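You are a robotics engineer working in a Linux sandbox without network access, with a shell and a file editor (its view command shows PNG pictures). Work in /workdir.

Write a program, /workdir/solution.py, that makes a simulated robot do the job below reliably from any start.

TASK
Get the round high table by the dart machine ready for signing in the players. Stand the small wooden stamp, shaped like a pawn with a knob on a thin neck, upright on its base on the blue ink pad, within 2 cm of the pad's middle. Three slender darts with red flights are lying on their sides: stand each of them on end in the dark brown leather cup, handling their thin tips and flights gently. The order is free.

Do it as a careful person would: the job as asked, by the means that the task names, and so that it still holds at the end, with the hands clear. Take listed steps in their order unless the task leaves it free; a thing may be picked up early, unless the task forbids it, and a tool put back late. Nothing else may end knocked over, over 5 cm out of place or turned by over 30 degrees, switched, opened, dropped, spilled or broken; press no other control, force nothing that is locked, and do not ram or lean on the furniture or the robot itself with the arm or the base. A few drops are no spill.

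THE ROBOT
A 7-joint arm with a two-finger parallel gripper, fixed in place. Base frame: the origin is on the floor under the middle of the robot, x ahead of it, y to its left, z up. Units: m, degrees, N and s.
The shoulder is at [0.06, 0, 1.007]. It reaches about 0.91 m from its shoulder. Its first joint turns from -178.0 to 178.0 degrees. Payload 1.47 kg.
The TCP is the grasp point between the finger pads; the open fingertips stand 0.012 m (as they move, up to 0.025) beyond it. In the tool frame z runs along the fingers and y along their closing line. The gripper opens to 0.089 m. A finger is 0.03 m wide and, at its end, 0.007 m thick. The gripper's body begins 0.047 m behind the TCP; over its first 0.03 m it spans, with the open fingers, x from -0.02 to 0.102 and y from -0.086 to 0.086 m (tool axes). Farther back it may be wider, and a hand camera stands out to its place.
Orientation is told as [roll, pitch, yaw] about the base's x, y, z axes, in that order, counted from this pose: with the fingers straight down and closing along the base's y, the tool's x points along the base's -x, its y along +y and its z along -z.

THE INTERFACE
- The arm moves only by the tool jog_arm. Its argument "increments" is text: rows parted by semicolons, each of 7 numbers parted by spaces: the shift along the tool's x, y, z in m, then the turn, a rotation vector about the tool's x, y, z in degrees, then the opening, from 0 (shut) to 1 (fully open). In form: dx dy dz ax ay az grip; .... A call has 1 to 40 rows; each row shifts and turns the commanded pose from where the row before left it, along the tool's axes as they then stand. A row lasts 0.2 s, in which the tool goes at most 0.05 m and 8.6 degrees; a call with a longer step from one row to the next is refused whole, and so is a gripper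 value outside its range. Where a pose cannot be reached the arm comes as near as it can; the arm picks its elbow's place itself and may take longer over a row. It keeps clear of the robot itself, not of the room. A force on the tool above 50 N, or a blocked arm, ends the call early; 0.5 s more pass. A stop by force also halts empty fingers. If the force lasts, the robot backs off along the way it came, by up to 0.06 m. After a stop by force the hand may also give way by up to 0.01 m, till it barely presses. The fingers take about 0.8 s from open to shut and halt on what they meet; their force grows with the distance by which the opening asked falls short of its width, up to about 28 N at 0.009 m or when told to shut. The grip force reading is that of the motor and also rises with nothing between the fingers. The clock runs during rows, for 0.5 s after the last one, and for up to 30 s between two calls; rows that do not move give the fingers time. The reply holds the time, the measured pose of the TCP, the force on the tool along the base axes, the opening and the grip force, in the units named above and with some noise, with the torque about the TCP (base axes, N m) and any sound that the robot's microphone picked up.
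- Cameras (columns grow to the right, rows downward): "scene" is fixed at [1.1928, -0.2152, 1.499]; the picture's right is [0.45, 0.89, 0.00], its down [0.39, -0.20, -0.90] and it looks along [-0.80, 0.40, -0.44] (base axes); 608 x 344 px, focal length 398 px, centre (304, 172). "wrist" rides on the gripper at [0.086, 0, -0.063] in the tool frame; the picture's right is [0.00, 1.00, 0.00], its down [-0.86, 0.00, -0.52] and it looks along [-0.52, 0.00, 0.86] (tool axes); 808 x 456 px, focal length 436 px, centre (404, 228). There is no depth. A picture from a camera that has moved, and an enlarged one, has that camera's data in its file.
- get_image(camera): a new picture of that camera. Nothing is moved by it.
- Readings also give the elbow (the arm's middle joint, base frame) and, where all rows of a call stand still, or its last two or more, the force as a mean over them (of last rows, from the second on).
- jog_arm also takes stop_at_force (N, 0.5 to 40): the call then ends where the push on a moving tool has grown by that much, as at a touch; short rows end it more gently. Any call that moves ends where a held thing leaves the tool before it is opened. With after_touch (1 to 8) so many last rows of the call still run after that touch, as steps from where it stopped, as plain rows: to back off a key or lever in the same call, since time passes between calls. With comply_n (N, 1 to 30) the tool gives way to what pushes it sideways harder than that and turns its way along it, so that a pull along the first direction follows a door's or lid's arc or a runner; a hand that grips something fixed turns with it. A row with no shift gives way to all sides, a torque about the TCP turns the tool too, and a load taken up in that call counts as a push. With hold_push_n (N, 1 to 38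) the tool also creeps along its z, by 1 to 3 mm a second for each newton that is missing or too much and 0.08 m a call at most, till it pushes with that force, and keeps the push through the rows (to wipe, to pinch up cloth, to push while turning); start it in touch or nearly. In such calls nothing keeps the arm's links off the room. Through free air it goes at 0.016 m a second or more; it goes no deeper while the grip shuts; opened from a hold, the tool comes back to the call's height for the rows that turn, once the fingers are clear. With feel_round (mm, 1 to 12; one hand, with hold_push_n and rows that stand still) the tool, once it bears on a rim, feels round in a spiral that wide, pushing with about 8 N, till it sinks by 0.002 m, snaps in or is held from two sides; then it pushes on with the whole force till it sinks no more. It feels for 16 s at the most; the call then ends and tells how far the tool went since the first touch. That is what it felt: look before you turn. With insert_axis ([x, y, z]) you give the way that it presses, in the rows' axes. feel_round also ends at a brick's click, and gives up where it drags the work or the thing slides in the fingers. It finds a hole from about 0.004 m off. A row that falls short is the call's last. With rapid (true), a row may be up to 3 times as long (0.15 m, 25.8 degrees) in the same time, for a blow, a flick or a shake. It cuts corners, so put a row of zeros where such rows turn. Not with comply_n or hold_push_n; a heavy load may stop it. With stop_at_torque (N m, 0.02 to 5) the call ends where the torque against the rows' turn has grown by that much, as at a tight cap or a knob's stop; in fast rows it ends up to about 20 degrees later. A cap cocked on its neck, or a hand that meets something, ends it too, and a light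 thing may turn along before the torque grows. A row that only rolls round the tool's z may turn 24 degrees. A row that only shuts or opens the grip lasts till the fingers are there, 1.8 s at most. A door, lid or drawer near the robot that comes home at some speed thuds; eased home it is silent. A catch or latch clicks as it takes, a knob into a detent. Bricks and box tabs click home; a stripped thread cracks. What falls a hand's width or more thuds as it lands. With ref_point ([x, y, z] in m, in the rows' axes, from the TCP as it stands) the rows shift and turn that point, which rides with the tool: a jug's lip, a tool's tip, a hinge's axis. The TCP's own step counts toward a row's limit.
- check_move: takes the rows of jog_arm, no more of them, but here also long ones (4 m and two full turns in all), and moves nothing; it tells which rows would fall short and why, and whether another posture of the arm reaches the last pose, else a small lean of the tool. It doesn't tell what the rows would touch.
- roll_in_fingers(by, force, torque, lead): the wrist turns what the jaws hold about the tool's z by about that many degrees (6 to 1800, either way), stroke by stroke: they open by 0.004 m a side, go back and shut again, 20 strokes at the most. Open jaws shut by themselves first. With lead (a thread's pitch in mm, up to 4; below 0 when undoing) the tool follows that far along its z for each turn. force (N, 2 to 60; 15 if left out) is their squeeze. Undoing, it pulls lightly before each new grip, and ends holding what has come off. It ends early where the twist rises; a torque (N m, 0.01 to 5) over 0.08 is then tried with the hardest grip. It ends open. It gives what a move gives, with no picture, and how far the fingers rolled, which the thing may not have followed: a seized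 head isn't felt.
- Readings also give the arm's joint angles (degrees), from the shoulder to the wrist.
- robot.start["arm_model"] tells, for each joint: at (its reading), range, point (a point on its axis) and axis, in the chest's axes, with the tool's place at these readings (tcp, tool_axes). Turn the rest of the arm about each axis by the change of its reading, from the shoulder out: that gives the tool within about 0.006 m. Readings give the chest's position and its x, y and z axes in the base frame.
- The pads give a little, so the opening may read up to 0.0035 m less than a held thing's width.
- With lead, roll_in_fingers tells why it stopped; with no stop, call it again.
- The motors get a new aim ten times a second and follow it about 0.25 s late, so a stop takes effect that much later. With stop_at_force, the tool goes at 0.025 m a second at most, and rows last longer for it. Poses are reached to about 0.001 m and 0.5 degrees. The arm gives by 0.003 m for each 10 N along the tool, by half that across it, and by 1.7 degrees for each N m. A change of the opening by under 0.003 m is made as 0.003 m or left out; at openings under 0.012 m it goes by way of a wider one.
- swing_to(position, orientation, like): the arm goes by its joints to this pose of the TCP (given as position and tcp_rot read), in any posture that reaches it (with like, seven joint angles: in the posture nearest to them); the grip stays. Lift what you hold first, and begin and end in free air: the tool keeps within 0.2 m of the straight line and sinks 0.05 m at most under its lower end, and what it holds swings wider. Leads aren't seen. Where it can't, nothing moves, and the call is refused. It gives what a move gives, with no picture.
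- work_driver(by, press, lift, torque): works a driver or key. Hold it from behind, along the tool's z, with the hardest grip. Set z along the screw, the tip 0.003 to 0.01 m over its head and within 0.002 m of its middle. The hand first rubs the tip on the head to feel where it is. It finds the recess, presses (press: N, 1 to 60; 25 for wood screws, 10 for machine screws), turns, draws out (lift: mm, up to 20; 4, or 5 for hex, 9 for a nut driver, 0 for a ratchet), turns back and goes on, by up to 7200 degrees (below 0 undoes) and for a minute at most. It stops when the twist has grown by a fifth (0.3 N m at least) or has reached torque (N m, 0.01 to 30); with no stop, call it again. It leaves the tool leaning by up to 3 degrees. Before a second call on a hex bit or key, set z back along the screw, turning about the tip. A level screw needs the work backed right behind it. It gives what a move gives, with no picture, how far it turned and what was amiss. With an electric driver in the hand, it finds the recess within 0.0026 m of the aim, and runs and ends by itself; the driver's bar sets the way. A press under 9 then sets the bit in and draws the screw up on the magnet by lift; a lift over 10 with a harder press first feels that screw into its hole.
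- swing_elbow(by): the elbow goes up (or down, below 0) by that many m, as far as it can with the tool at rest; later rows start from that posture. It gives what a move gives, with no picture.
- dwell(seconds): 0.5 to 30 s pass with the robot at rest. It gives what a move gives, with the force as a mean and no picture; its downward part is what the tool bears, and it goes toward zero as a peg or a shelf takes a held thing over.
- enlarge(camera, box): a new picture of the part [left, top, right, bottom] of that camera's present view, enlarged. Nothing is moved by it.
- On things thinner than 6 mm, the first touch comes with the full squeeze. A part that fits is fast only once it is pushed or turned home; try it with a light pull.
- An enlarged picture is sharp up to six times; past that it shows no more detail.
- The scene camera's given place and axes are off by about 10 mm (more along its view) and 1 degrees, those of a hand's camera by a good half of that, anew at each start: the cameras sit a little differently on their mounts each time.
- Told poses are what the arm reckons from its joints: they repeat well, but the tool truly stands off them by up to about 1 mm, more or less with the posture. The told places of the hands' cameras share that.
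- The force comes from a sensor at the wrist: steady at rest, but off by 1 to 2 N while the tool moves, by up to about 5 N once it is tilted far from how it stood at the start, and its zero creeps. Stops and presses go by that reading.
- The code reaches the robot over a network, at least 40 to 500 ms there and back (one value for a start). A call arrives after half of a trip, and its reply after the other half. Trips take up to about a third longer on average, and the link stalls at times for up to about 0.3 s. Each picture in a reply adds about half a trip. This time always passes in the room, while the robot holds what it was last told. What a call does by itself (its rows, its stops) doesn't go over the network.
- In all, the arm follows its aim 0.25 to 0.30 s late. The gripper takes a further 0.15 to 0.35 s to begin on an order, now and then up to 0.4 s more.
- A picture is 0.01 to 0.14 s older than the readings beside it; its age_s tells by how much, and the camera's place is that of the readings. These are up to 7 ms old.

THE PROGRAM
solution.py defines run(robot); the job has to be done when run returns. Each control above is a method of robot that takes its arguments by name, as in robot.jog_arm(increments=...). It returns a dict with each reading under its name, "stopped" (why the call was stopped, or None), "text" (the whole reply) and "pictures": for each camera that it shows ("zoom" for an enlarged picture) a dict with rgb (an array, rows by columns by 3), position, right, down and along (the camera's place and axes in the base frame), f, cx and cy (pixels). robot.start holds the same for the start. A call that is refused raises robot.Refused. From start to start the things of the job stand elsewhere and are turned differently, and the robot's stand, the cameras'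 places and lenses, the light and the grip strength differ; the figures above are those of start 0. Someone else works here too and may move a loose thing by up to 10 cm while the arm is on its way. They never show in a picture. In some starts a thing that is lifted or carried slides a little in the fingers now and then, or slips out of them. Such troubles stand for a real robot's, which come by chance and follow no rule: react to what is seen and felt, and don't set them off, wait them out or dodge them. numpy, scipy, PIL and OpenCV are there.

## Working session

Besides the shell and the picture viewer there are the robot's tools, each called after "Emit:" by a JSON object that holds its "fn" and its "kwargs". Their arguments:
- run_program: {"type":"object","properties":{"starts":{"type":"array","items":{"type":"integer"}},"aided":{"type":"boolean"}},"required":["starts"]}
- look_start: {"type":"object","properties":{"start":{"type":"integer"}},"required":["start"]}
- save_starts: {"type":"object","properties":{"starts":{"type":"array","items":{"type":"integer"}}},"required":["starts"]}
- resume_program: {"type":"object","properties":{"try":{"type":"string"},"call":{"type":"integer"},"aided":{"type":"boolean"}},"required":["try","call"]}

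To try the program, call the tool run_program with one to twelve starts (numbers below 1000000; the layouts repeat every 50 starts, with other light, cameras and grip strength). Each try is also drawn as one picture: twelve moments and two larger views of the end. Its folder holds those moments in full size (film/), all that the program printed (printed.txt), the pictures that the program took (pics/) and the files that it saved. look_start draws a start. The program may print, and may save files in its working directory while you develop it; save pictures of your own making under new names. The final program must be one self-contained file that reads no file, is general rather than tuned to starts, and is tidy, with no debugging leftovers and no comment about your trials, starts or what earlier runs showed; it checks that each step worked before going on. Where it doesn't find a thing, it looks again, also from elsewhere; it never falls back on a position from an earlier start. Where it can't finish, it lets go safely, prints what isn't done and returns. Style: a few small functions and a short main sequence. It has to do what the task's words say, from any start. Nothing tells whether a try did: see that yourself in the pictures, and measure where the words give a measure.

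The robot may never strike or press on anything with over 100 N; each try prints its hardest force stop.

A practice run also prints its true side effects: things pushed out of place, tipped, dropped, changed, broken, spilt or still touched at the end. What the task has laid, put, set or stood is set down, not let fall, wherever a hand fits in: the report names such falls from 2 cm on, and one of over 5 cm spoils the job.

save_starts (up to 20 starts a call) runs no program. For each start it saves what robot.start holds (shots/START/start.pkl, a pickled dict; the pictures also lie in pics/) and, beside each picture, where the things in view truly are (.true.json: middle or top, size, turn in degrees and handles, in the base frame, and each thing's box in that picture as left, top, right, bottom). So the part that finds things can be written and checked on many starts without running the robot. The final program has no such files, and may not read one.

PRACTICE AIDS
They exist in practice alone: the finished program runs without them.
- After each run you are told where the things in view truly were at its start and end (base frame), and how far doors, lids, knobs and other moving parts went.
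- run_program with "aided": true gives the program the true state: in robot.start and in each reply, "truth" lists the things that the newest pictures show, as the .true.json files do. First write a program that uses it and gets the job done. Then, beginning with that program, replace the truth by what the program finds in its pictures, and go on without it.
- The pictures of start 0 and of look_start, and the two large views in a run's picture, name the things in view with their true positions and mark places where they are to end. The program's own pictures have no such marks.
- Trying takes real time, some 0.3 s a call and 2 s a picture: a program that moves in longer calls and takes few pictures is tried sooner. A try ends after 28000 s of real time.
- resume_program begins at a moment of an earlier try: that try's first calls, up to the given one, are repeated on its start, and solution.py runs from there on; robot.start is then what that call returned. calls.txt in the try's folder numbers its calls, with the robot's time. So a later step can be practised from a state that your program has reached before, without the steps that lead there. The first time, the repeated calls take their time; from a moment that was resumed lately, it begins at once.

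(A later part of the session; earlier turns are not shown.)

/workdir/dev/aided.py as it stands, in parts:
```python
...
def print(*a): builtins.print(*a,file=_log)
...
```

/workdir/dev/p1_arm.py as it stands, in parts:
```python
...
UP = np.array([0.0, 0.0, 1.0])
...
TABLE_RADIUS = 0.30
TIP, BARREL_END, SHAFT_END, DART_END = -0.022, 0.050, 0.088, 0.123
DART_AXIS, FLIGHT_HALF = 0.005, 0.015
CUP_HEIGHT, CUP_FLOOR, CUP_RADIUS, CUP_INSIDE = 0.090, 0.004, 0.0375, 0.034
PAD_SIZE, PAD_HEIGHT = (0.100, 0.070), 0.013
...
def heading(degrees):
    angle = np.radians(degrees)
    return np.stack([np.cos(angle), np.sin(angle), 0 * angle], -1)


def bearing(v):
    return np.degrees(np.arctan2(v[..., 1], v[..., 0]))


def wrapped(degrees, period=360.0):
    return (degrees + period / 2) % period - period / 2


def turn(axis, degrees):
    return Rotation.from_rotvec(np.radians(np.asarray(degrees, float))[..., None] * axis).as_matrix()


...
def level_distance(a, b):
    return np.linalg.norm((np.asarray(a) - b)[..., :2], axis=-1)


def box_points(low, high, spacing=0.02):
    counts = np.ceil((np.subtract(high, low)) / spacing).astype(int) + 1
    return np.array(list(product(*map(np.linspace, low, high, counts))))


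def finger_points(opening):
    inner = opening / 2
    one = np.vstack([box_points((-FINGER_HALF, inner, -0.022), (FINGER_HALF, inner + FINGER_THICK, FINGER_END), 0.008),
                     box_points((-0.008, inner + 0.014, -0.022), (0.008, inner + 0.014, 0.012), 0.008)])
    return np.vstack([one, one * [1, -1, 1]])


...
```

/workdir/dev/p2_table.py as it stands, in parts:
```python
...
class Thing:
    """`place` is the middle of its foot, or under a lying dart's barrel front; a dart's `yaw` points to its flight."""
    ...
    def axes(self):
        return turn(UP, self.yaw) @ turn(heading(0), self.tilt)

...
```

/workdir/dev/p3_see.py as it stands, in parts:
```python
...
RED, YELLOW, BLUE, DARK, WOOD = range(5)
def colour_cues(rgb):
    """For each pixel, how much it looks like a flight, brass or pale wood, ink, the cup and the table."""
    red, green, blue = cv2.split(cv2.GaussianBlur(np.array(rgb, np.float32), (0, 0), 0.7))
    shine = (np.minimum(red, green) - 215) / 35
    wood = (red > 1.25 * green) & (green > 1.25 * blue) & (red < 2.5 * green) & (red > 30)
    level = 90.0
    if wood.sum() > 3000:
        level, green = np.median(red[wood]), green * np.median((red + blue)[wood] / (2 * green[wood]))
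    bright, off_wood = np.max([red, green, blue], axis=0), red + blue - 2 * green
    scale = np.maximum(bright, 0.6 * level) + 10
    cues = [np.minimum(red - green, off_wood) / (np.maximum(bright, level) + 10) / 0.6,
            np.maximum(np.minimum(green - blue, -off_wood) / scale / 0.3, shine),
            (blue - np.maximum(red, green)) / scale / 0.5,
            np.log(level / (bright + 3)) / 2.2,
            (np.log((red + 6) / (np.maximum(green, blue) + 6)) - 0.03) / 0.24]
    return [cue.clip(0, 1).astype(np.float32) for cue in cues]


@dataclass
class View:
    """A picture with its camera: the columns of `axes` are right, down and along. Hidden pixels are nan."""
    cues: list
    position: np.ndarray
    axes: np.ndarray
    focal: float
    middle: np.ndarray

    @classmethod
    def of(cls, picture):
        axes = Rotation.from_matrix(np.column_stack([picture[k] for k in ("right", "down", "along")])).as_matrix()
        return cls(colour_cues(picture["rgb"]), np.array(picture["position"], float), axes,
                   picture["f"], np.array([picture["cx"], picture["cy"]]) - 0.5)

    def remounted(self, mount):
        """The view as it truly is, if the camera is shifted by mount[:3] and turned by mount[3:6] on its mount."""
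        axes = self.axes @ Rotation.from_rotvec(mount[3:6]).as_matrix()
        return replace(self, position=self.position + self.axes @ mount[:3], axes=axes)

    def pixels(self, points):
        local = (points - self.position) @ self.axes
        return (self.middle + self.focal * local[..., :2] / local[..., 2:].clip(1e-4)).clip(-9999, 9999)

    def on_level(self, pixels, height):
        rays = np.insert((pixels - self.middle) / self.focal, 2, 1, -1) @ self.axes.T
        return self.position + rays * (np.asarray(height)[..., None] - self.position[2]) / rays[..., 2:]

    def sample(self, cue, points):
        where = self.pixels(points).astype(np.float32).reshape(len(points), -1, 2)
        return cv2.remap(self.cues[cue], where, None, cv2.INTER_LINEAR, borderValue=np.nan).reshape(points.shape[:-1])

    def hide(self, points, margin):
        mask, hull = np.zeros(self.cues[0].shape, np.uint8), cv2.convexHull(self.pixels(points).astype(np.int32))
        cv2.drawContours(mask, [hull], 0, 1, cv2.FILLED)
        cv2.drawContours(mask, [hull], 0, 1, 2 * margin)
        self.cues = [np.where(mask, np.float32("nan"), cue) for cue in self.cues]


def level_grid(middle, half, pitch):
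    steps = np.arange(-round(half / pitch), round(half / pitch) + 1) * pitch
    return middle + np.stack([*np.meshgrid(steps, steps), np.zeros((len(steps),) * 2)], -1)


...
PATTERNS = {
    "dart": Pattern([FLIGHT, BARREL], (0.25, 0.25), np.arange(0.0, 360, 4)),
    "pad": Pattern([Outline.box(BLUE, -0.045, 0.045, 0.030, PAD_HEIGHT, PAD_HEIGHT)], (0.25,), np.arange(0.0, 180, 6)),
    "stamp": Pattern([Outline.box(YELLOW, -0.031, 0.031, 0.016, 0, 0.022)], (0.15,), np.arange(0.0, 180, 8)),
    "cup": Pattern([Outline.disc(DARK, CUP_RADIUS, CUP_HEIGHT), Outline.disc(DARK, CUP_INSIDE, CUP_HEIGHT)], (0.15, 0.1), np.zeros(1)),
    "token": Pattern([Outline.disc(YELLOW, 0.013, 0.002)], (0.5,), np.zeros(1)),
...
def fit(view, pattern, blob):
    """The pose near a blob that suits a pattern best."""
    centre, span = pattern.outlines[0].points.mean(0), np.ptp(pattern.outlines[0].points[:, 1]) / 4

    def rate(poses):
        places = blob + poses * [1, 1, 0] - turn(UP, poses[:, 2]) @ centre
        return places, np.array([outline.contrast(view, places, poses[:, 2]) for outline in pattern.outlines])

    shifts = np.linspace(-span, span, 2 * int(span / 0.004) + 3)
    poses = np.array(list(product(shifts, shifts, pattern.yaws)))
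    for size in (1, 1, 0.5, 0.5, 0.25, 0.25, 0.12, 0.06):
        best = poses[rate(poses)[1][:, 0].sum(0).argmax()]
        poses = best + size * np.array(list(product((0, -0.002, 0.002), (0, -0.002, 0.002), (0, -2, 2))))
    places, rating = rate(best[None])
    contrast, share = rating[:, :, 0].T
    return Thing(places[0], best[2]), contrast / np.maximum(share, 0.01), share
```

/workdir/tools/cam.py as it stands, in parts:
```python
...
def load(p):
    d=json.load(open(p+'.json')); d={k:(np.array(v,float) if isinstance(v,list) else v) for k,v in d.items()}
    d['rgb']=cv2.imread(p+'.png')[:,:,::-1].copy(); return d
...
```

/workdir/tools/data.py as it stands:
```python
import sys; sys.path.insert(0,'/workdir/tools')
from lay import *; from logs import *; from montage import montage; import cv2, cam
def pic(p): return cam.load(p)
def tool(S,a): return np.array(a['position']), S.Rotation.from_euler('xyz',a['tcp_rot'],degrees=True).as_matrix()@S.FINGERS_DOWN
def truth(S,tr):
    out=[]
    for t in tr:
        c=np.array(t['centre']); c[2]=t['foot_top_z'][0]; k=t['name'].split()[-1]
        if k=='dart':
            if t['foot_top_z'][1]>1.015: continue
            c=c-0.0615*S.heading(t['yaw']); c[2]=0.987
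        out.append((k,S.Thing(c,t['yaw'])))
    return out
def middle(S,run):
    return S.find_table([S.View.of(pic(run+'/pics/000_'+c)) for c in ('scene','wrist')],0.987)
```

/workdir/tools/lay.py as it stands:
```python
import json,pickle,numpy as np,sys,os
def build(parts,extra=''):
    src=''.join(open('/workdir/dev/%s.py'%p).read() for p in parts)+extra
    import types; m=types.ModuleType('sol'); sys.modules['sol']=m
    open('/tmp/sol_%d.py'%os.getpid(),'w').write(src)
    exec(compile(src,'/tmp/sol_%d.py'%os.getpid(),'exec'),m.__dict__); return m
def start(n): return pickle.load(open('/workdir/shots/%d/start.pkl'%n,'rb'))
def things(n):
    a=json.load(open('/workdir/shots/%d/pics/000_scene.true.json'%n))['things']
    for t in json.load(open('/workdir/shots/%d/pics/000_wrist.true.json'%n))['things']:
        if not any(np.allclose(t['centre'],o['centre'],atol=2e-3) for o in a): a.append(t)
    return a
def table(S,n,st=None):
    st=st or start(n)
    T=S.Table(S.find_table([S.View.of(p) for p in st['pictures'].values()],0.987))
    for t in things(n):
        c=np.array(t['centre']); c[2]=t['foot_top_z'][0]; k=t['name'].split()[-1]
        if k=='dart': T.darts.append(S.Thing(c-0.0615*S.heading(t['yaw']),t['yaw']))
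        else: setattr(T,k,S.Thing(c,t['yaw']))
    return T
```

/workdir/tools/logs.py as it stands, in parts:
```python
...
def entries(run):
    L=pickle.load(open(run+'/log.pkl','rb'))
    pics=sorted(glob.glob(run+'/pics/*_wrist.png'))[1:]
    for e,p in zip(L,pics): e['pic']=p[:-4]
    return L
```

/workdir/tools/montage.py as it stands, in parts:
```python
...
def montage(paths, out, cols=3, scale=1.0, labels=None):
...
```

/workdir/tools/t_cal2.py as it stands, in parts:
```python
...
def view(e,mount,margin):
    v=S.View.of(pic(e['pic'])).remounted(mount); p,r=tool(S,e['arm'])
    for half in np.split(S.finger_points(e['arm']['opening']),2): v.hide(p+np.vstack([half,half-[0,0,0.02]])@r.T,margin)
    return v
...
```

View /tmp/m.png

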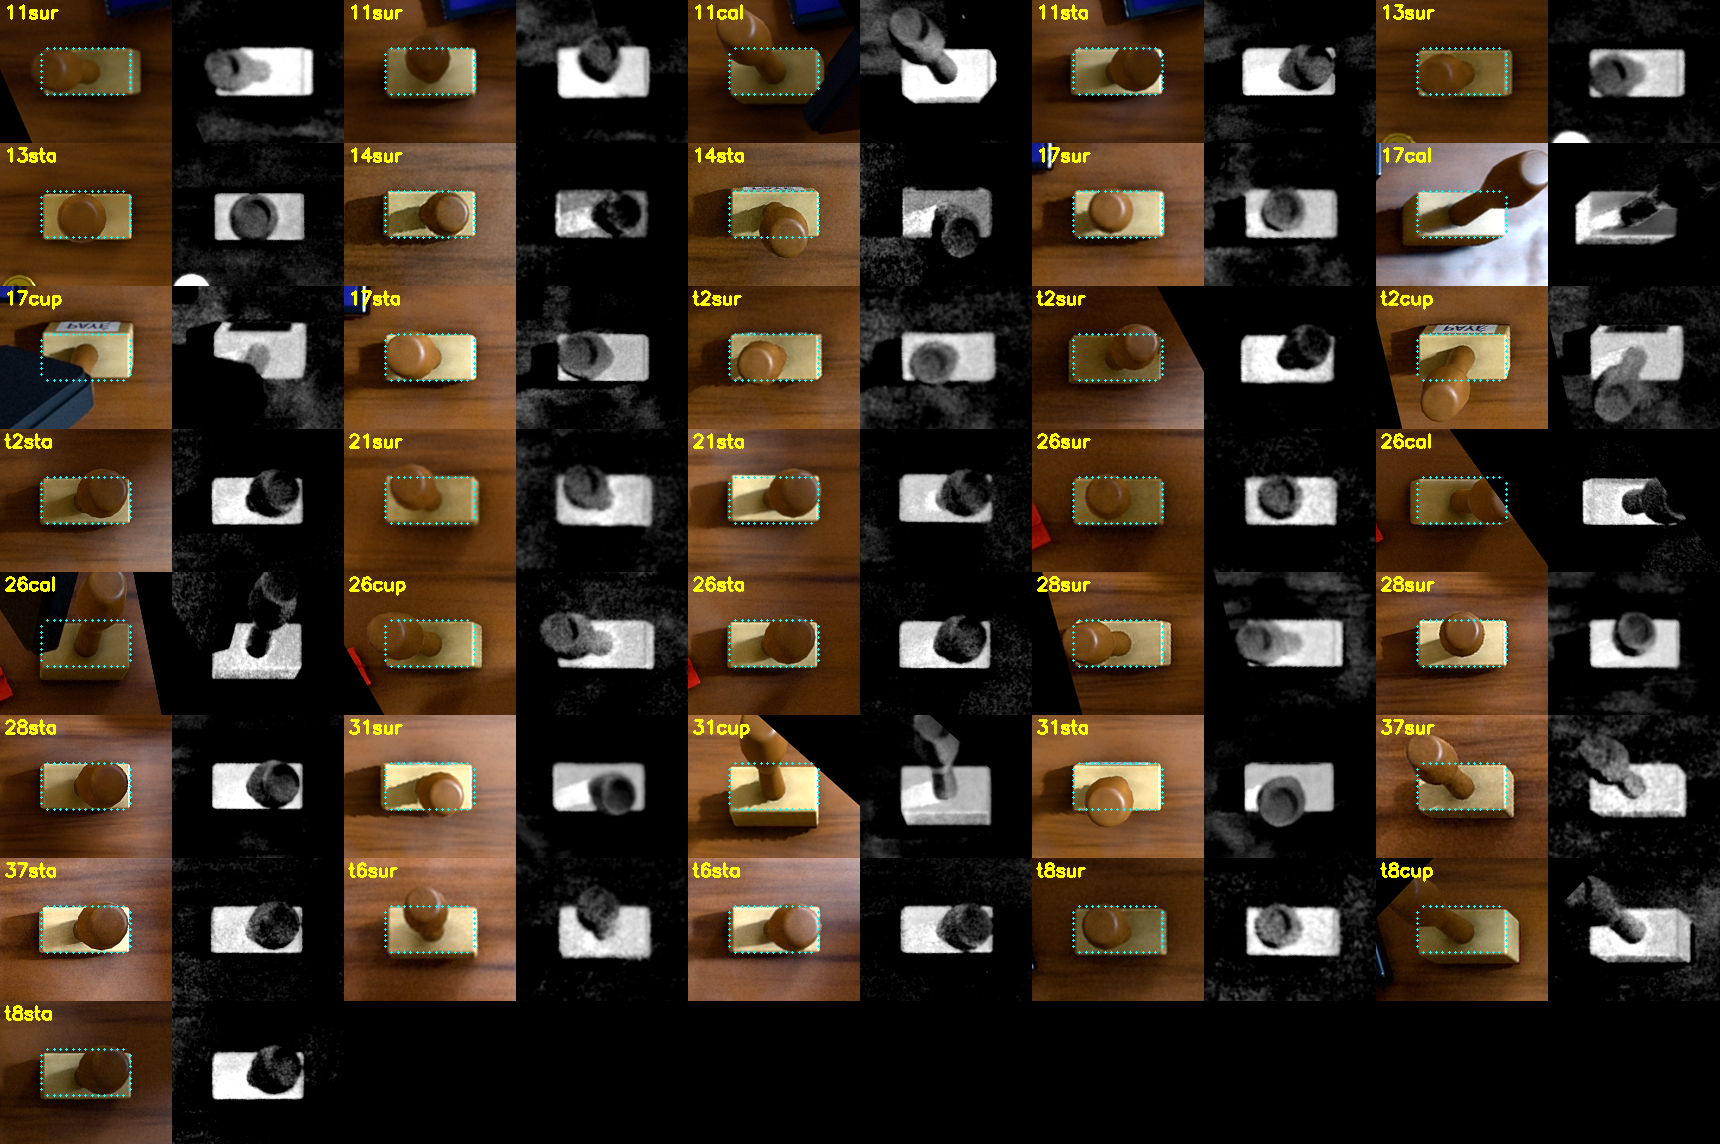

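```bash
cd /workdir && python3 - <<'E'
s=open('dev/p3_see.py').read()
s=s.replace("np.ptp(pattern.outlines[0].points[:, 1]) / 4","np.ptp(pattern.outlines[0].points[:, 0]) / 3")
s=s.replace("shifts = np.linspace(-span, span, 2 * int(span / 0.004) + 3)","shifts = np.linspace(-span, span, 2 * int(span / 0.0045) + 1)")
open('dev/p3_see.py','w').write(s)
E
python3 tools/t_cal.py >/dev/null; python3 tools/t_cal2.py; python3 tools/t_cal3.py | grep stamp;  python3 tools/t_cal4.py; cat > tools/t_draw3.py <<'E'
import sys,time; sys.path.insert(0,'/workdir/tools')
from data import *
import glob,pickle
S=build(['p1_arm','p2_table','p3_see'])
M=pickle.load(open('/tmp/truemounts.pkl','rb'))
crops=[];labs=[]
for run in sorted(M):
    if '007' not in run: continue
    L=entries(run); mount,h=M[run]
    for n,e in enumerate(L):
        v=S.View.of(pic(e['pic'])).remounted(mount); im=cv2.imread(e['pic']+'.png')
        for k,t in truth(S,e['reading']['truth']):
            if k!='cup': continue
            px=v.pixels(t.place+0.09*S.UP)
            if not(0<px[0]<808 and -30<px[1]<450): continue
            s,w=np.meshgrid(np.arange(-0.075,0.075,0.0009),np.arange(-0.07,0.07,0.0009))
            y=S.bearing(v.axes[:,0])
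            P=t.place+s[...,None]*S.heading(y)+w[...,None]*S.heading(y-90)+0.09*S.UP
            m=v.pixels(P).astype(np.float32)
            cr=np.clip(cv2.remap(im,m,None,cv2.INTER_CUBIC)*1.8,0,255).astype(np.uint8)
            y=cv2.cvtColor((cv2.remap(v.cues[S.DARK],m,None,cv2.INTER_LINEAR)*255).astype(np.uint8),cv2.COLOR_GRAY2BGR)
            for p in S.PATTERNS['cup'].outlines[0].points: cv2.circle(cr,(int((p[0]+.075)/.0009),int((p[1]+.07)/.0009)),1,(255,255,0),-1)
            crops.append(np.hstack([cr,y])); labs.append(run[-2:]+e['tag'][:3]+str(n))
print(len(crops))
montage(crops[:50],'/tmp/m.png',5,1.0,labs)
E
python3 tools/t_draw3.py
```

```text
       dart:1.1 pad:0.4 token:0.8 cup:0.8 stamp:1.4
       dart:0.9 pad:0.9 token:0.6 cup:2.1 stamp:1.3
       dart:0.6 pad:0.6 token:0.8 cup:1.7 stamp:0.8
       dart:0.8 pad:1.0 token:1.3 cup:2.9 stamp:2.8
       dart:0.8 pad:0.4 token:1.4 cup:2.0 stamp:1.1
       dart:0.5 pad:0.5 token:0.3 cup:0.2 stamp:0.9
       dart:0.6 pad:0.2 token:0.3 cup:2.4 stamp:2.1
       dart:0.6 pad:0.9 token:0.6 cup:0.2 stamp:3.1
       dart:0.7 pad:0.4 token:0.4 cup:0.1 stamp:0.6
       dart:1.0 pad:0.0 token:1.1 cup:2.1 stamp:0.3
       dart:0.6 pad:0.2 token:0.6 cup:0.6 stamp:1.4
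       dart:0.6 pad:0.4 token:0.4 cup:0.2 stamp:1.5
       dart:1.2 pad:0.4 token:0.8 cup:0.8 stamp:1.6
       dart:0.4 pad:0.2 token:0.7 cup:0.2 stamp:2.0
       dart:0.6 pad:0.2 token:1.0 cup:0.1 stamp:1.3
       dart:0.5 pad:0.6 token:0.6 cup:0.2 stamp:3.1
dp rms [1.1 0.5 0.5 0.3 1.6] max [2.8 1.4 1.3 1.  3.6]
dptc rms [1.  0.5 0.4 0.3 1.5] max [2.4 1.4 1.1 1.  3.5]
dptc6 rms [0.8 0.4 0.4 0.3 1.3] max [1.9 1.  0.9 0.8 2.3]
dptc7 rms [0.7 0.3 0.3 0.3 1.1] max [1.9 1.  0.9 0.8 2.3]
dptc6h rms [0.4 0.3 0.2 0.3 0.3] max [1.2 1.  0.7 0.8 0.7]
60
```

View /tmp/m.png

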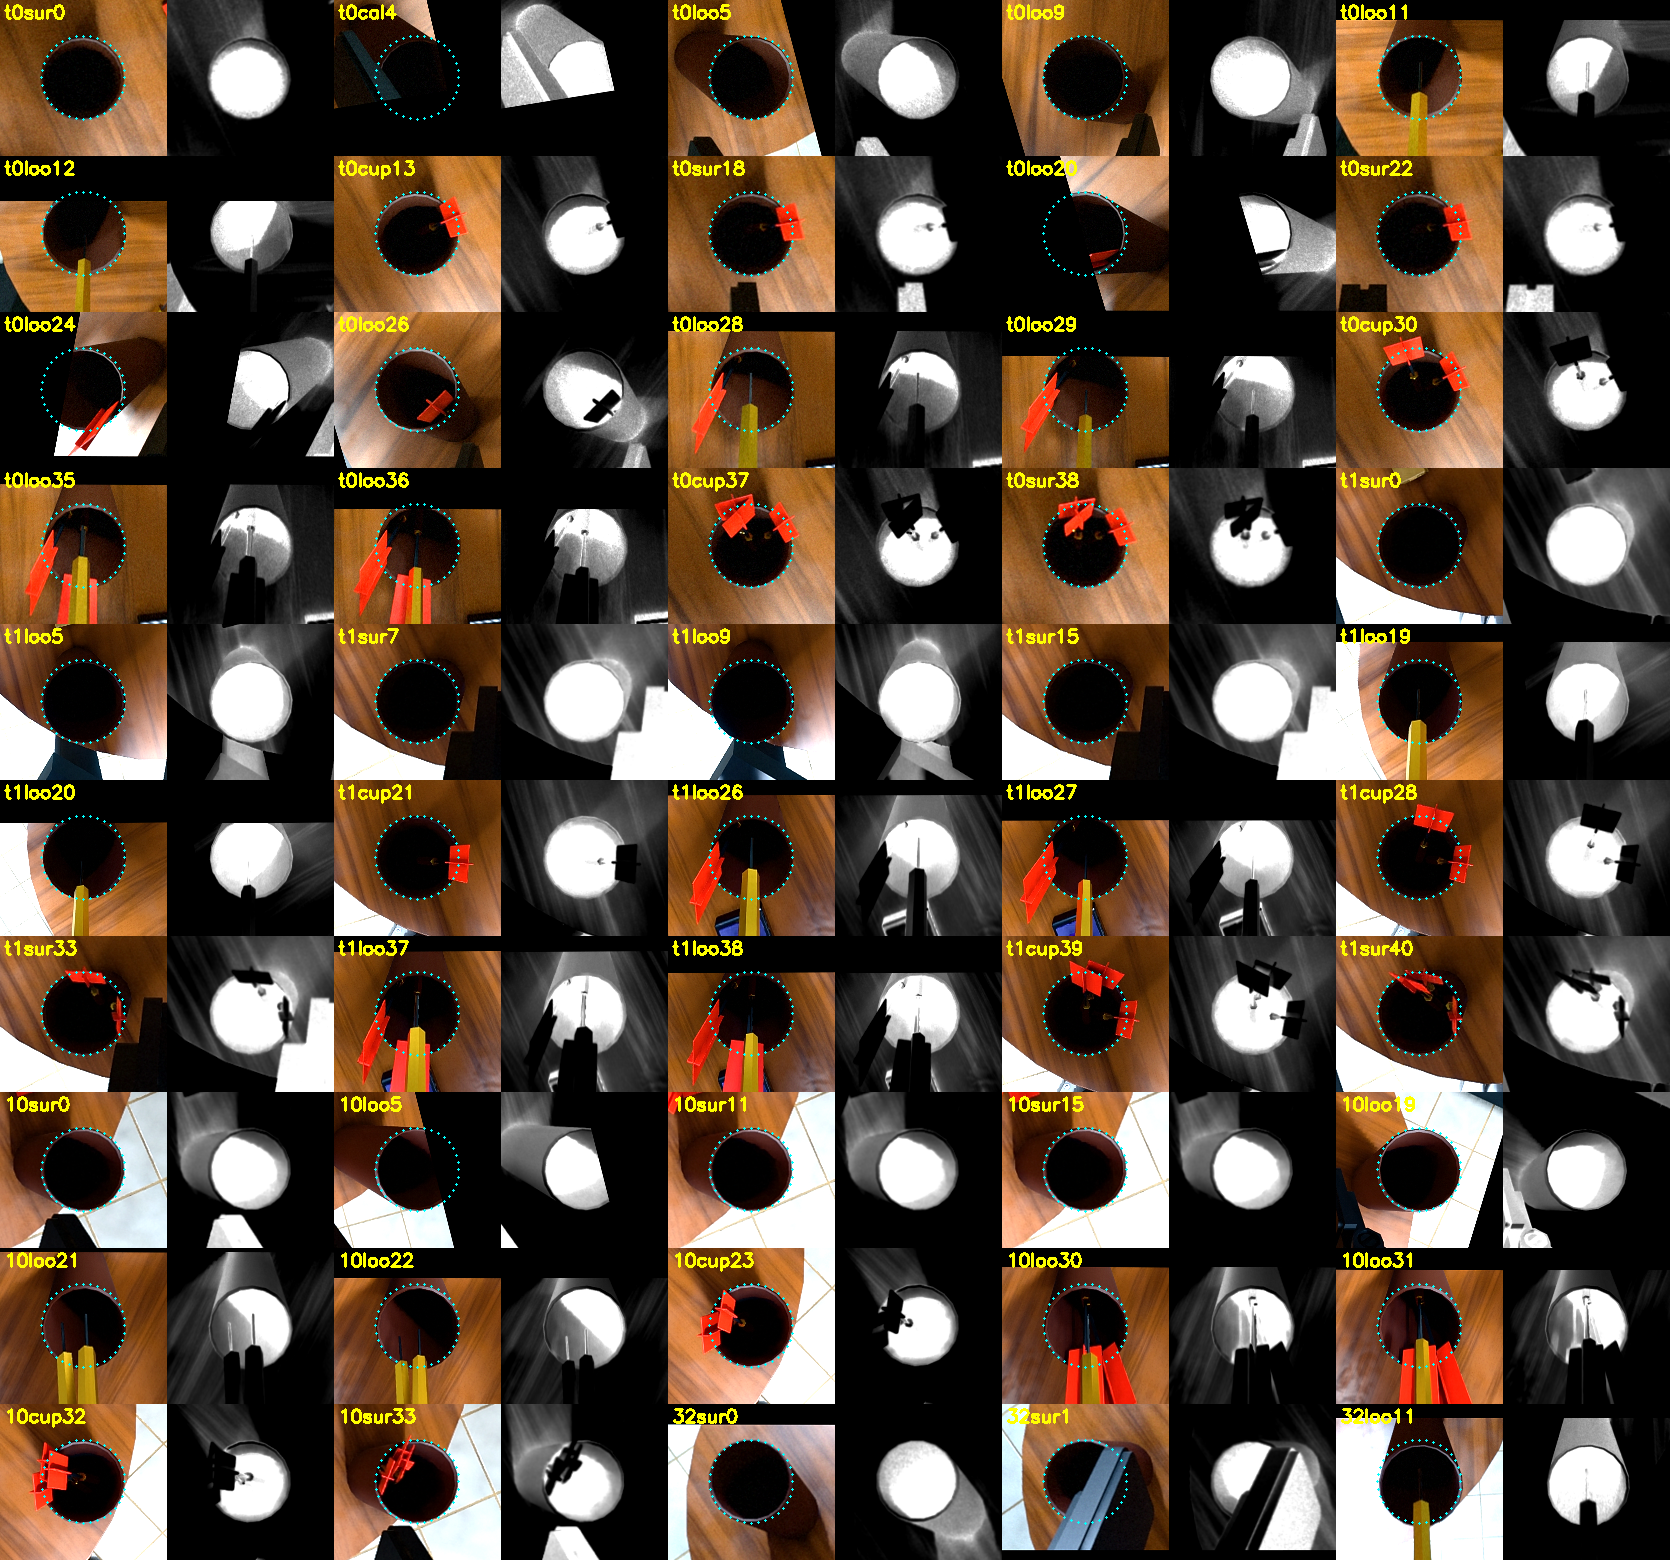

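```bash
cd /workdir && python3 - <<'E'
s=open('dev/p3_see.py').read()
a=s.index('@dataclass\nclass Outline')
s=s[:a]+'''@dataclass
class Outline:
    """An edge that shows in one cue, in the thing's axes: its points where it faces the camera, and where it doesn't."""
    cue: int
    near: np.ndarray
    far: np.ndarray
    normals: np.ndarray

    @classmethod
    def box(cls, cue, rear, front, half, low, high):
        corners = np.array([(rear, -half, 0), (front, -half, 0), (front, half, 0), (rear, half, 0)])
        sides = [np.linspace(a, b, int(np.linalg.norm(b - a) / 0.005) + 3)[1:-1] for a, b in zip(corners, np.roll(corners, -1, 0))]
        normals = heading(np.repeat([-90.0, 0, 90, 180], list(map(len, sides))))
        return cls(cue, np.vstack(sides) + low * UP, np.vstack(sides) + high * UP, normals)

    @classmethod
    def ring(cls, cue, inner, outer, height):
        normals = heading(np.arange(0.0, 360, 8))
        return cls(cue, inner * normals + height * UP, outer * normals + height * UP, normals)

    def steps(self, view, places, yaws):
        """For many poses, at each point of the edge: by how much the cue is stronger inside than outside."""
        spin = turn(UP, yaws).transpose(0, 2, 1)
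        near, far, normals = places[:, None] + self.near @ spin, places[:, None] + self.far @ spin, self.normals @ spin
        points = np.where(((view.position - far) * normals).sum(-1, keepdims=True) > 0, near, far)
        offsets = np.array([-0.003, -0.001, 0.001, 0.003])
        return view.sample(self.cue, points[:, :, None] + normals[:, :, None] * offsets[:, None]) @ -np.sign(offsets) / 2


@dataclass
class Pattern:
    """How a thing looks. It is sought at blobs of its first outline's cue; `least` is the contrast each outline needs."""
    outlines: list
    least: tuple
    yaws: np.ndarray
    tilt: float = 0.0

    @property
    def centre(self):
        return self.outlines[0].far.mean(0)


FLIGHT = Outline.box(RED, SHAFT_END, DART_END, FLIGHT_HALF, DART_AXIS, DART_AXIS)
BARREL = Outline.box(YELLOW, 0, BARREL_END, 0.0045, DART_AXIS, DART_AXIS)
PATTERNS = {
    "dart": Pattern([FLIGHT, BARREL], (0.25, 0.25), np.arange(0.0, 360, 4)),
    "pad": Pattern([Outline.box(BLUE, -0.045, 0.045, 0.030, PAD_HEIGHT, PAD_HEIGHT)], (0.25,), np.arange(0.0, 180, 9)),
    "stamp": Pattern([Outline.box(YELLOW, -0.031, 0.031, 0.016, 0, 0.022)], (0.15,), np.arange(0.0, 180, 10)),
    "cup": Pattern([Outline.ring(DARK, CUP_INSIDE, CUP_RADIUS, CUP_HEIGHT)], (0.15,), np.zeros(1)),
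    "token": Pattern([Outline.ring(YELLOW, 0.013, 0.013, 0.002)], (0.4,), np.zeros(1)),
}


def blobs(view, pattern, middle, height):
    """Places on the table where the pattern's first cue is strongest over about its outline's area."""
    outline = pattern.outlines[0]
    grid = level_grid(np.append(middle[:2], height + pattern.centre[2]), TABLE_RADIUS + 0.02, 0.003)
    width = np.ptp(outline.far[:, 1])
    strength = cv2.GaussianBlur(np.nan_to_num(view.sample(outline.cue, grid)), (0, 0), width / 0.009)
    peaks = (strength == ndimage.maximum_filter(strength, int(width / 0.003))) & (strength > 0.15)
    peaks &= level_distance(grid, middle) < TABLE_RADIUS + 0.01
    return grid[peaks][np.argsort(-strength[peaks])[:6]]


def fit(view, pattern, blob):
    """The pose near a blob that suits a pattern best, and the steps along its outlines."""
    def rate(poses):
        places = blob + poses * [1, 1, 0] - turn(UP, poses[:, 2]) @ pattern.centre
        return places, [outline.steps(view, places, poses[:, 2]) for outline in pattern.outlines]

    span = np.ptp(pattern.outlines[0].far[:, 0]) / 3
    shifts = np.linspace(-span, span, 2 * int(span / 0.0045) + 1)
    poses = np.array(list(product(shifts, shifts, pattern.yaws)))
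    for size in (1, 1, 1, 0.5, 0.5, 0.25, 0.25, 0.12, 0.06):
        best = poses[sum(np.nan_to_num(steps).mean(1) for steps in rate(poses)[1]).argmax()]
        poses = best + size * np.array(list(product((0, -0.002, 0.002), (0, -0.002, 0.002), (0, -2, 2))))
    places, steps = rate(best[None])
    return Thing(places[0], best[2]), [each[0] for each in steps]
'''
s=s.replace("""    return [cue.clip(0, 1).astype(np.float32) for cue in cues]""","""    cues = [cue.clip(0, 1).astype(np.float32) for cue in cues]
    cues[DARK][ndimage.binary_dilation(cues[RED] > 0.5, iterations=3)] = np.nan  # flights cover the cup's rim
    return cues""")
open('dev/p3_see.py','w').write(s)
E
cat > tools/t_fit.py <<'E'
import sys,time; sys.path.insert(0,'/workdir/tools')
from data import *
import glob,pickle
from multiprocessing import Pool
S=build(['p1_arm','p2_table','p3_see'])
M=pickle.load(open('/tmp/truemounts.pkl','rb'))
def one(run):
    rows=[]
    L=entries(run); mid=middle(S,run); mount,h=M[run]
    for n,e in enumerate(L):
        allt=truth(S,e['reading']['truth'])
        near=[x for o in L[max(0,n-3):n+3] for x in truth(S,o['reading']['truth'])]
        v=S.View.of(pic(e['pic'])).remounted(mount); p,r=tool(S,e['arm'])
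        for half in np.split(S.finger_points(e['arm']['opening']),2): v.hide(p+np.vstack([half,half-[0,0,0.02]])@r.T,12)
        if e['load'] is not None: v.hide(p+(e['load'][:,None]+S.box_points([-.006]*3,[.006]*3)).reshape(-1,3)@r.T,12)
        for name,pat in S.PATTERNS.items():
            for lev in ([0,0.013] if name=='stamp' else [0]):
              for b in S.blobs(v,pat,mid,0.987+lev):
                th,st=S.fit(v,pat,b)
                c=th.place+th.axes@pat.centre
                ds=[(np.linalg.norm(c-t.place-t.axes@pat.centre),abs(S.wrapped(th.yaw-t.yaw,360 if k=='dart' else 180))) for k,t in allt+near if k==name]
                d,a=min(ds) if ds else (9,0)
                o=pat.outlines[0]
                fill=v.sample(o.cue,th.place+np.vstack([pat.centre+(o.far-pat.centre)*k for k in (0.45,0.8)])@th.axes.T)
                rows.append(dict(name=name,run=run[-7:],tag=e['tag']+str(n),d=d,a=a,st=st,fill=np.nanmean(fill) if np.isfinite(fill).any() else 0,pic=e['pic'],px=v.pixels(c),r=S.level_distance(c,mid),lev=lev,load=e['load'] is not None))
    return rows
cv2.setNumThreads(1)
with Pool(2) as P: rows=sum(P.map(one,sorted(M)),[])
pickle.dump(rows,open('/tmp/rows.pkl','wb'))
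E
cat > tools/t_stats.py <<'E'
import pickle,numpy as np,warnings; warnings.simplefilter('ignore')
rows=pickle.load(open('/tmp/rows.pkl','rb'))
for r in rows:
    r['share']=min(np.isfinite(s).mean() for s in r['st']); r['mean']=min(np.nanmean(s) for s in r['st'])
    r['q']=min(np.nanpercentile(s,40) for s in r['st'])
for name in ('dart','pad','stamp','cup','token'):
    R=[r for r in rows if r['name']==name and r['share']>0.5]
    lim=0.016 if name=='stamp' else 0.008
    good=[r for r in R if r['d']<0.008]; bad=[r for r in R if r['d']>=lim]
    print(name,len(good),len(bad),'err',np.percentile([1000*r['d'] for r in good],[50,90,99]).round(1))
    for lab,G in (('good',good),('bad',bad)):
        G.sort(key=lambda r:r['q']*(1 if lab=='good' else -1))
        for r in G[:9]: print('  ',lab,r['run'],r['tag'],'d%.0f a%.0f'%(1000*r['d'],r['a']),'q %.2f mean %.2f fill %.2f share %.2f r %.2f'%(r['q'],r['mean'],r['fill'],r['share'],r['r']),r['px'].astype(int),r['load'])
E
time OMP_NUM_THREADS=1 OPENBLAS_NUM_THREADS=1 python3 tools/t_fit.py; python3 tools/t_stats.py
```

```text
dart 330 169 err [1.1 2.4 4.5]
   good start11 survey0 d2 a179 q -0.01 mean 0.01 fill 1.00 share 1.00 r 0.08 [431  32] False
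   good _start1 look11 d0 a179 q -0.00 mean 0.01 fill 1.00 share 1.00 r 0.10 [745 132] True
   good start13 survey1 d2 a177 q -0.00 mean 0.01 fill 1.00 share 0.53 r 0.16 [572 292] False
   good _start1 pad12 d1 a178 q -0.00 mean 0.01 fill 1.00 share 0.67 r 0.18 [703  17] False
   good _start1 survey7 d0 a180 q -0.00 mean 0.00 fill 1.00 share 1.00 r 0.26 [654  24] False
   good start10 look5 d1 a180 q 0.00 mean 0.00 fill 1.00 share 1.00 r 0.18 [695  47] False
   good start10 look27 d2 a2 q 0.00 mean 0.25 fill 1.00 share 0.77 r 0.12 [412 417] False
   good start14 stamp6 d4 a90 q 0.00 mean 0.03 fill 1.00 share 0.53 r 0.11 [534 452] False
   good start17 stamp6 d1 a180 q 0.00 mean 0.02 fill 1.00 share 1.00 r 0.12 [199 207] False
   bad start32 look17 d10 a4 q 0.17 mean 0.22 fill 0.25 share 0.57 r 0.05 [85  4] False
   bad start10 survey33 d9000 a0 q 0.06 mean 0.06 fill 0.78 share 1.00 r 0.25 [608 231] False
   bad _start0 cup37 d221 a0 q 0.03 mean 0.06 fill 0.78 share 1.00 r 0.15 [456 190] False
   bad _start0 look28 d155 a48 q 0.03 mean 0.04 fill 0.18 share 0.73 r 0.13 [409  24] True
   bad _start8 stamp6 d184 a90 q 0.03 mean 0.04 fill 0.16 share 1.00 r 0.19 [725 317] False
   bad _start1 look9 d379 a165 q 0.02 mean 0.05 fill 0.18 share 1.00 r 0.28 [279 279] False
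   bad _start0 look35 d225 a53 q 0.02 mean 0.04 fill 0.18 share 0.90 r 0.13 [377  28] True
   bad _start6 calib3 d80 a139 q 0.02 mean 0.04 fill 0.15 share 1.00 r 0.27 [283  35] False
   bad _start0 look20 d235 a4 q 0.02 mean 0.04 fill 0.16 share 0.92 r 0.15 [108 274] False
pad 110 4 err [1.4 2.5 5.7]
   good start37 calib4 d6 a1 q 0.36 mean 0.45 fill 0.93 share 0.61 r 0.14 [453 436] False
   good start10 cup23 d6 a1 q 0.42 mean 0.40 fill 0.30 share 1.00 r 0.20 [ 64 385] False
   good start17 survey0 d2 a0 q 0.44 mean 0.52 fill 1.00 share 1.00 r 0.09 [468 155] False
   good start11 stamp6 d0 a1 q 0.45 mean 0.49 fill 1.00 share 0.77 r 0.16 [282 298] False
   good start10 look28 d1 a0 q 0.46 mean 0.51 fill 0.21 share 0.72 r 0.20 [221 318] False
   good start10 cup32 d5 a0 q 0.46 mean 0.47 fill 0.30 share 0.84 r 0.21 [ 63 383] False
   good start32 look21 d0 a2 q 0.49 mean 0.39 fill 0.27 share 0.67 r 0.19 [610 348] False
   good start10 survey11 d3 a0 q 0.50 mean 0.56 fill 0.35 share 1.00 r 0.21 [301 273] False
   good start10 survey11 d3 a0 q 0.50 mean 0.56 fill 0.35 share 1.00 r 0.21 [301 273] False
   bad start31 calib2 d411 a43 q 0.00 mean 0.08 fill 0.20 share 1.00 r 0.33 [ 88 206] False
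   bad _start1 look19 d77 a3 q 0.00 mean 0.11 fill 0.08 share 0.94 r 0.06 [635  63] True
   bad start10 look29 d41 a1 q 0.00 mean 0.24 fill 0.34 share 0.75 r 0.16 [130 347] False
   bad start32 look25 d60 a88 q 0.00 mean 0.15 fill 0.25 share 1.00 r 0.13 [ 67 158] True
stamp 108 1874 err [1.8 4.6 6.9]
   good _start1 look13 d3 a2 q 0.01 mean 0.41 fill 0.66 share 1.00 r 0.08 [192 260] False
   good start32 survey28 d6 a3 q 0.01 mean 0.30 fill 0.58 share 1.00 r 0.19 [591 183] False
   good _start1 look22 d7 a12 q 0.02 mean 0.20 fill 0.49 share 1.00 r 0.09 [54 94] False
   good _start1 look17 d4 a2 q 0.02 mean 0.40 fill 0.65 share 1.00 r 0.08 [199 248] False
   good start11 calib3 d8 a6 q 0.03 mean 0.34 fill 0.64 share 0.72 r 0.10 [126 325] False
   good _start0 look35 d2 a43 q 0.04 mean 0.18 fill 0.52 share 1.00 r 0.16 [528 234] True
   good _start0 look28 d5 a12 q 0.05 mean 0.19 fill 0.48 share 1.00 r 0.16 [533 234] True
   good start32 look23 d0 a0 q 0.09 mean 0.24 fill 0.76 share 1.00 r 0.19 [573  95] False
   good _start0 survey19 d4 a0 q 0.09 mean 0.29 fill 0.48 share 1.00 r 0.16 [213 354] False
   bad start10 look26 d16 a1 q 0.75 mean 0.64 fill 0.70 share 0.55 r 0.21 [204   2] False
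   bad _start1 look31 d20 a3 q 0.73 mean 0.71 fill 0.79 share 0.55 r 0.09 [ -9 288] False
   bad start10 cup23 d21 a2 q 0.68 mean 0.66 fill 0.73 share 0.78 r 0.21 [ 27 397] False
   bad _start1 look35 d19 a2 q 0.64 mean 0.69 fill 0.75 share 0.70 r 0.09 [ 23 245] False
   bad start10 cup32 d21 a2 q 0.64 mean 0.65 fill 0.72 share 0.78 r 0.22 [ 27 397] False
   bad start10 look28 d18 a0 q 0.60 mean 0.46 fill 0.55 share 1.00 r 0.21 [197 314] False
   bad _start0 cup37 d24 a0 q 0.57 mean 0.50 fill 0.50 share 0.68 r 0.17 [76 11] False
   bad _start0 cup30 d24 a2 q 0.57 mean 0.52 fill 0.50 share 0.65 r 0.17 [72 10] False
   bad _start0 cup13 d24 a2 q 0.57 mean 0.49 fill 0.50 share 0.65 r 0.17 [73 10] False
cup 79 145 err [1.9 3.  6. ]
   good start21 cup5 d4 a50 q 0.12 mean 0.35 fill 0.83 share 1.00 r 0.24 [397 239] False
   good _start0 survey18 d2 a39 q 0.15 mean 0.34 fill 0.91 share 0.67 r 0.14 [445 236] False
   good start37 cup5 d3 a44 q 0.16 mean 0.35 fill 0.83 share 1.00 r 0.13 [393 219] False
   good start32 cup13 d2 a0 q 0.16 mean 0.35 fill 0.87 share 0.84 r 0.18 [406 232] False
   good _start6 cup5 d2 a13 q 0.18 mean 0.37 fill 0.85 share 1.00 r 0.23 [396 230] False
   good _start0 cup13 d2 a36 q 0.19 mean 0.33 fill 0.85 share 0.84 r 0.14 [392 220] False
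   good start28 cup5 d2 a73 q 0.22 mean 0.38 fill 0.84 share 1.00 r 0.19 [413 208] False
   good _start0 survey0 d2 a36 q 0.22 mean 0.37 fill 0.88 share 1.00 r 0.14 [444 238] False
   good start10 cup23 d3 a53 q 0.24 mean 0.34 fill 0.87 share 0.76 r 0.24 [406 221] False
   bad start14 cup5 d216 a56 q 0.30 mean 0.25 fill 0.32 share 0.51 r 0.08 [713   2] False
   bad start10 look9 d122 a59 q 0.23 mean 0.25 fill 0.56 share 0.62 r 0.23 [661  18] False
   bad start10 look13 d217 a55 q 0.10 mean 0.21 fill 0.44 share 0.56 r 0.12 [ 15 291] False
   bad _start6 survey0 d202 a9 q 0.09 mean 0.23 fill 0.64 share 0.56 r 0.30 [394 445] False
   bad _start6 cup5 d187 a13 q 0.09 mean 0.14 fill 0.28 share 0.87 r 0.06 [ 68 137] False
   bad start10 look17 d220 a56 q 0.09 mean 0.19 fill 0.40 share 0.60 r 0.13 [ 23 282] False
   bad start14 survey0 d251 a60 q 0.09 mean 0.26 fill 0.51 share 0.69 r 0.30 [422 428] False
   bad _start6 survey1 d261 a11 q 0.08 mean 0.09 fill 0.25 share 1.00 r 0.04 [362 382] False
   bad start13 survey0 d164 a32 q 0.08 mean 0.09 fill 0.29 share 1.00 r 0.08 [327 117] False
token 88 1150 err [1.3 2.9 4. ]
   good start11 survey1 d0 a69 q 0.38 mean 0.45 fill 1.00 share 1.00 r 0.21 [225 247] False
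   good start26 survey1 d2 a70 q 0.39 mean 0.53 fill 1.00 share 1.00 r 0.23 [215 212] False
   good start11 calib3 d1 a60 q 0.44 mean 0.53 fill 1.00 share 1.00 r 0.21 [ 24 244] False
   good _start0 look36 d3 a70 q 0.49 mean 0.57 fill 0.95 share 0.82 r 0.11 [434 227] True
   good start32 look9 d0 a70 q 0.49 mean 0.61 fill 1.00 share 1.00 r 0.28 [674  78] False
   good start26 calib4 d1 a77 q 0.50 mean 0.58 fill 1.00 share 1.00 r 0.23 [331 418] False
   good start21 survey1 d3 a70 q 0.51 mean 0.58 fill 1.00 share 1.00 r 0.20 [311 189] False
   good _start0 survey38 d2 a71 q 0.55 mean 0.58 fill 1.00 share 1.00 r 0.11 [310  16] False
   good _start0 survey0 d2 a71 q 0.56 mean 0.58 fill 1.00 share 1.00 r 0.11 [311  19] False
   bad start10 look21 d243 a67 q 0.72 mean 0.62 fill 1.00 share 0.53 r 0.11 [380 163] True
   bad start28 cup5 d178 a71 q 0.66 mean 0.54 fill 0.91 share 0.69 r 0.05 [554  11] False
   bad start11 cup5 d136 a63 q 0.60 mean 0.45 fill 0.91 share 0.64 r 0.08 [447   8] False
   bad start10 look13 d290 a70 q 0.60 mean 0.50 fill 0.73 share 0.62 r 0.22 [  8 317] False
   bad start11 calib3 d91 a63 q 0.54 mean 0.56 fill 0.99 share 1.00 r 0.12 [137 298] False
   bad _start8 cup5 d191 a69 q 0.53 mean 0.54 fill 0.92 share 1.00 r 0.09 [ 58 136] False
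   bad _start0 survey22 d85 a72 q 0.52 mean 0.52 fill 0.88 share 1.00 r 0.17 [235  52] False
   bad _start1 look14 d186 a21 q 0.52 mean 0.52 fill 0.92 share 0.64 r 0.10 [ 17 263] False
   bad _start6 survey0 d297 a79 q 0.51 mean 0.45 fill 0.88 share 1.00 r 0.18 [268 219] False
real	0m58.276s
user	1m43.683s
sys	0m2.912s
```

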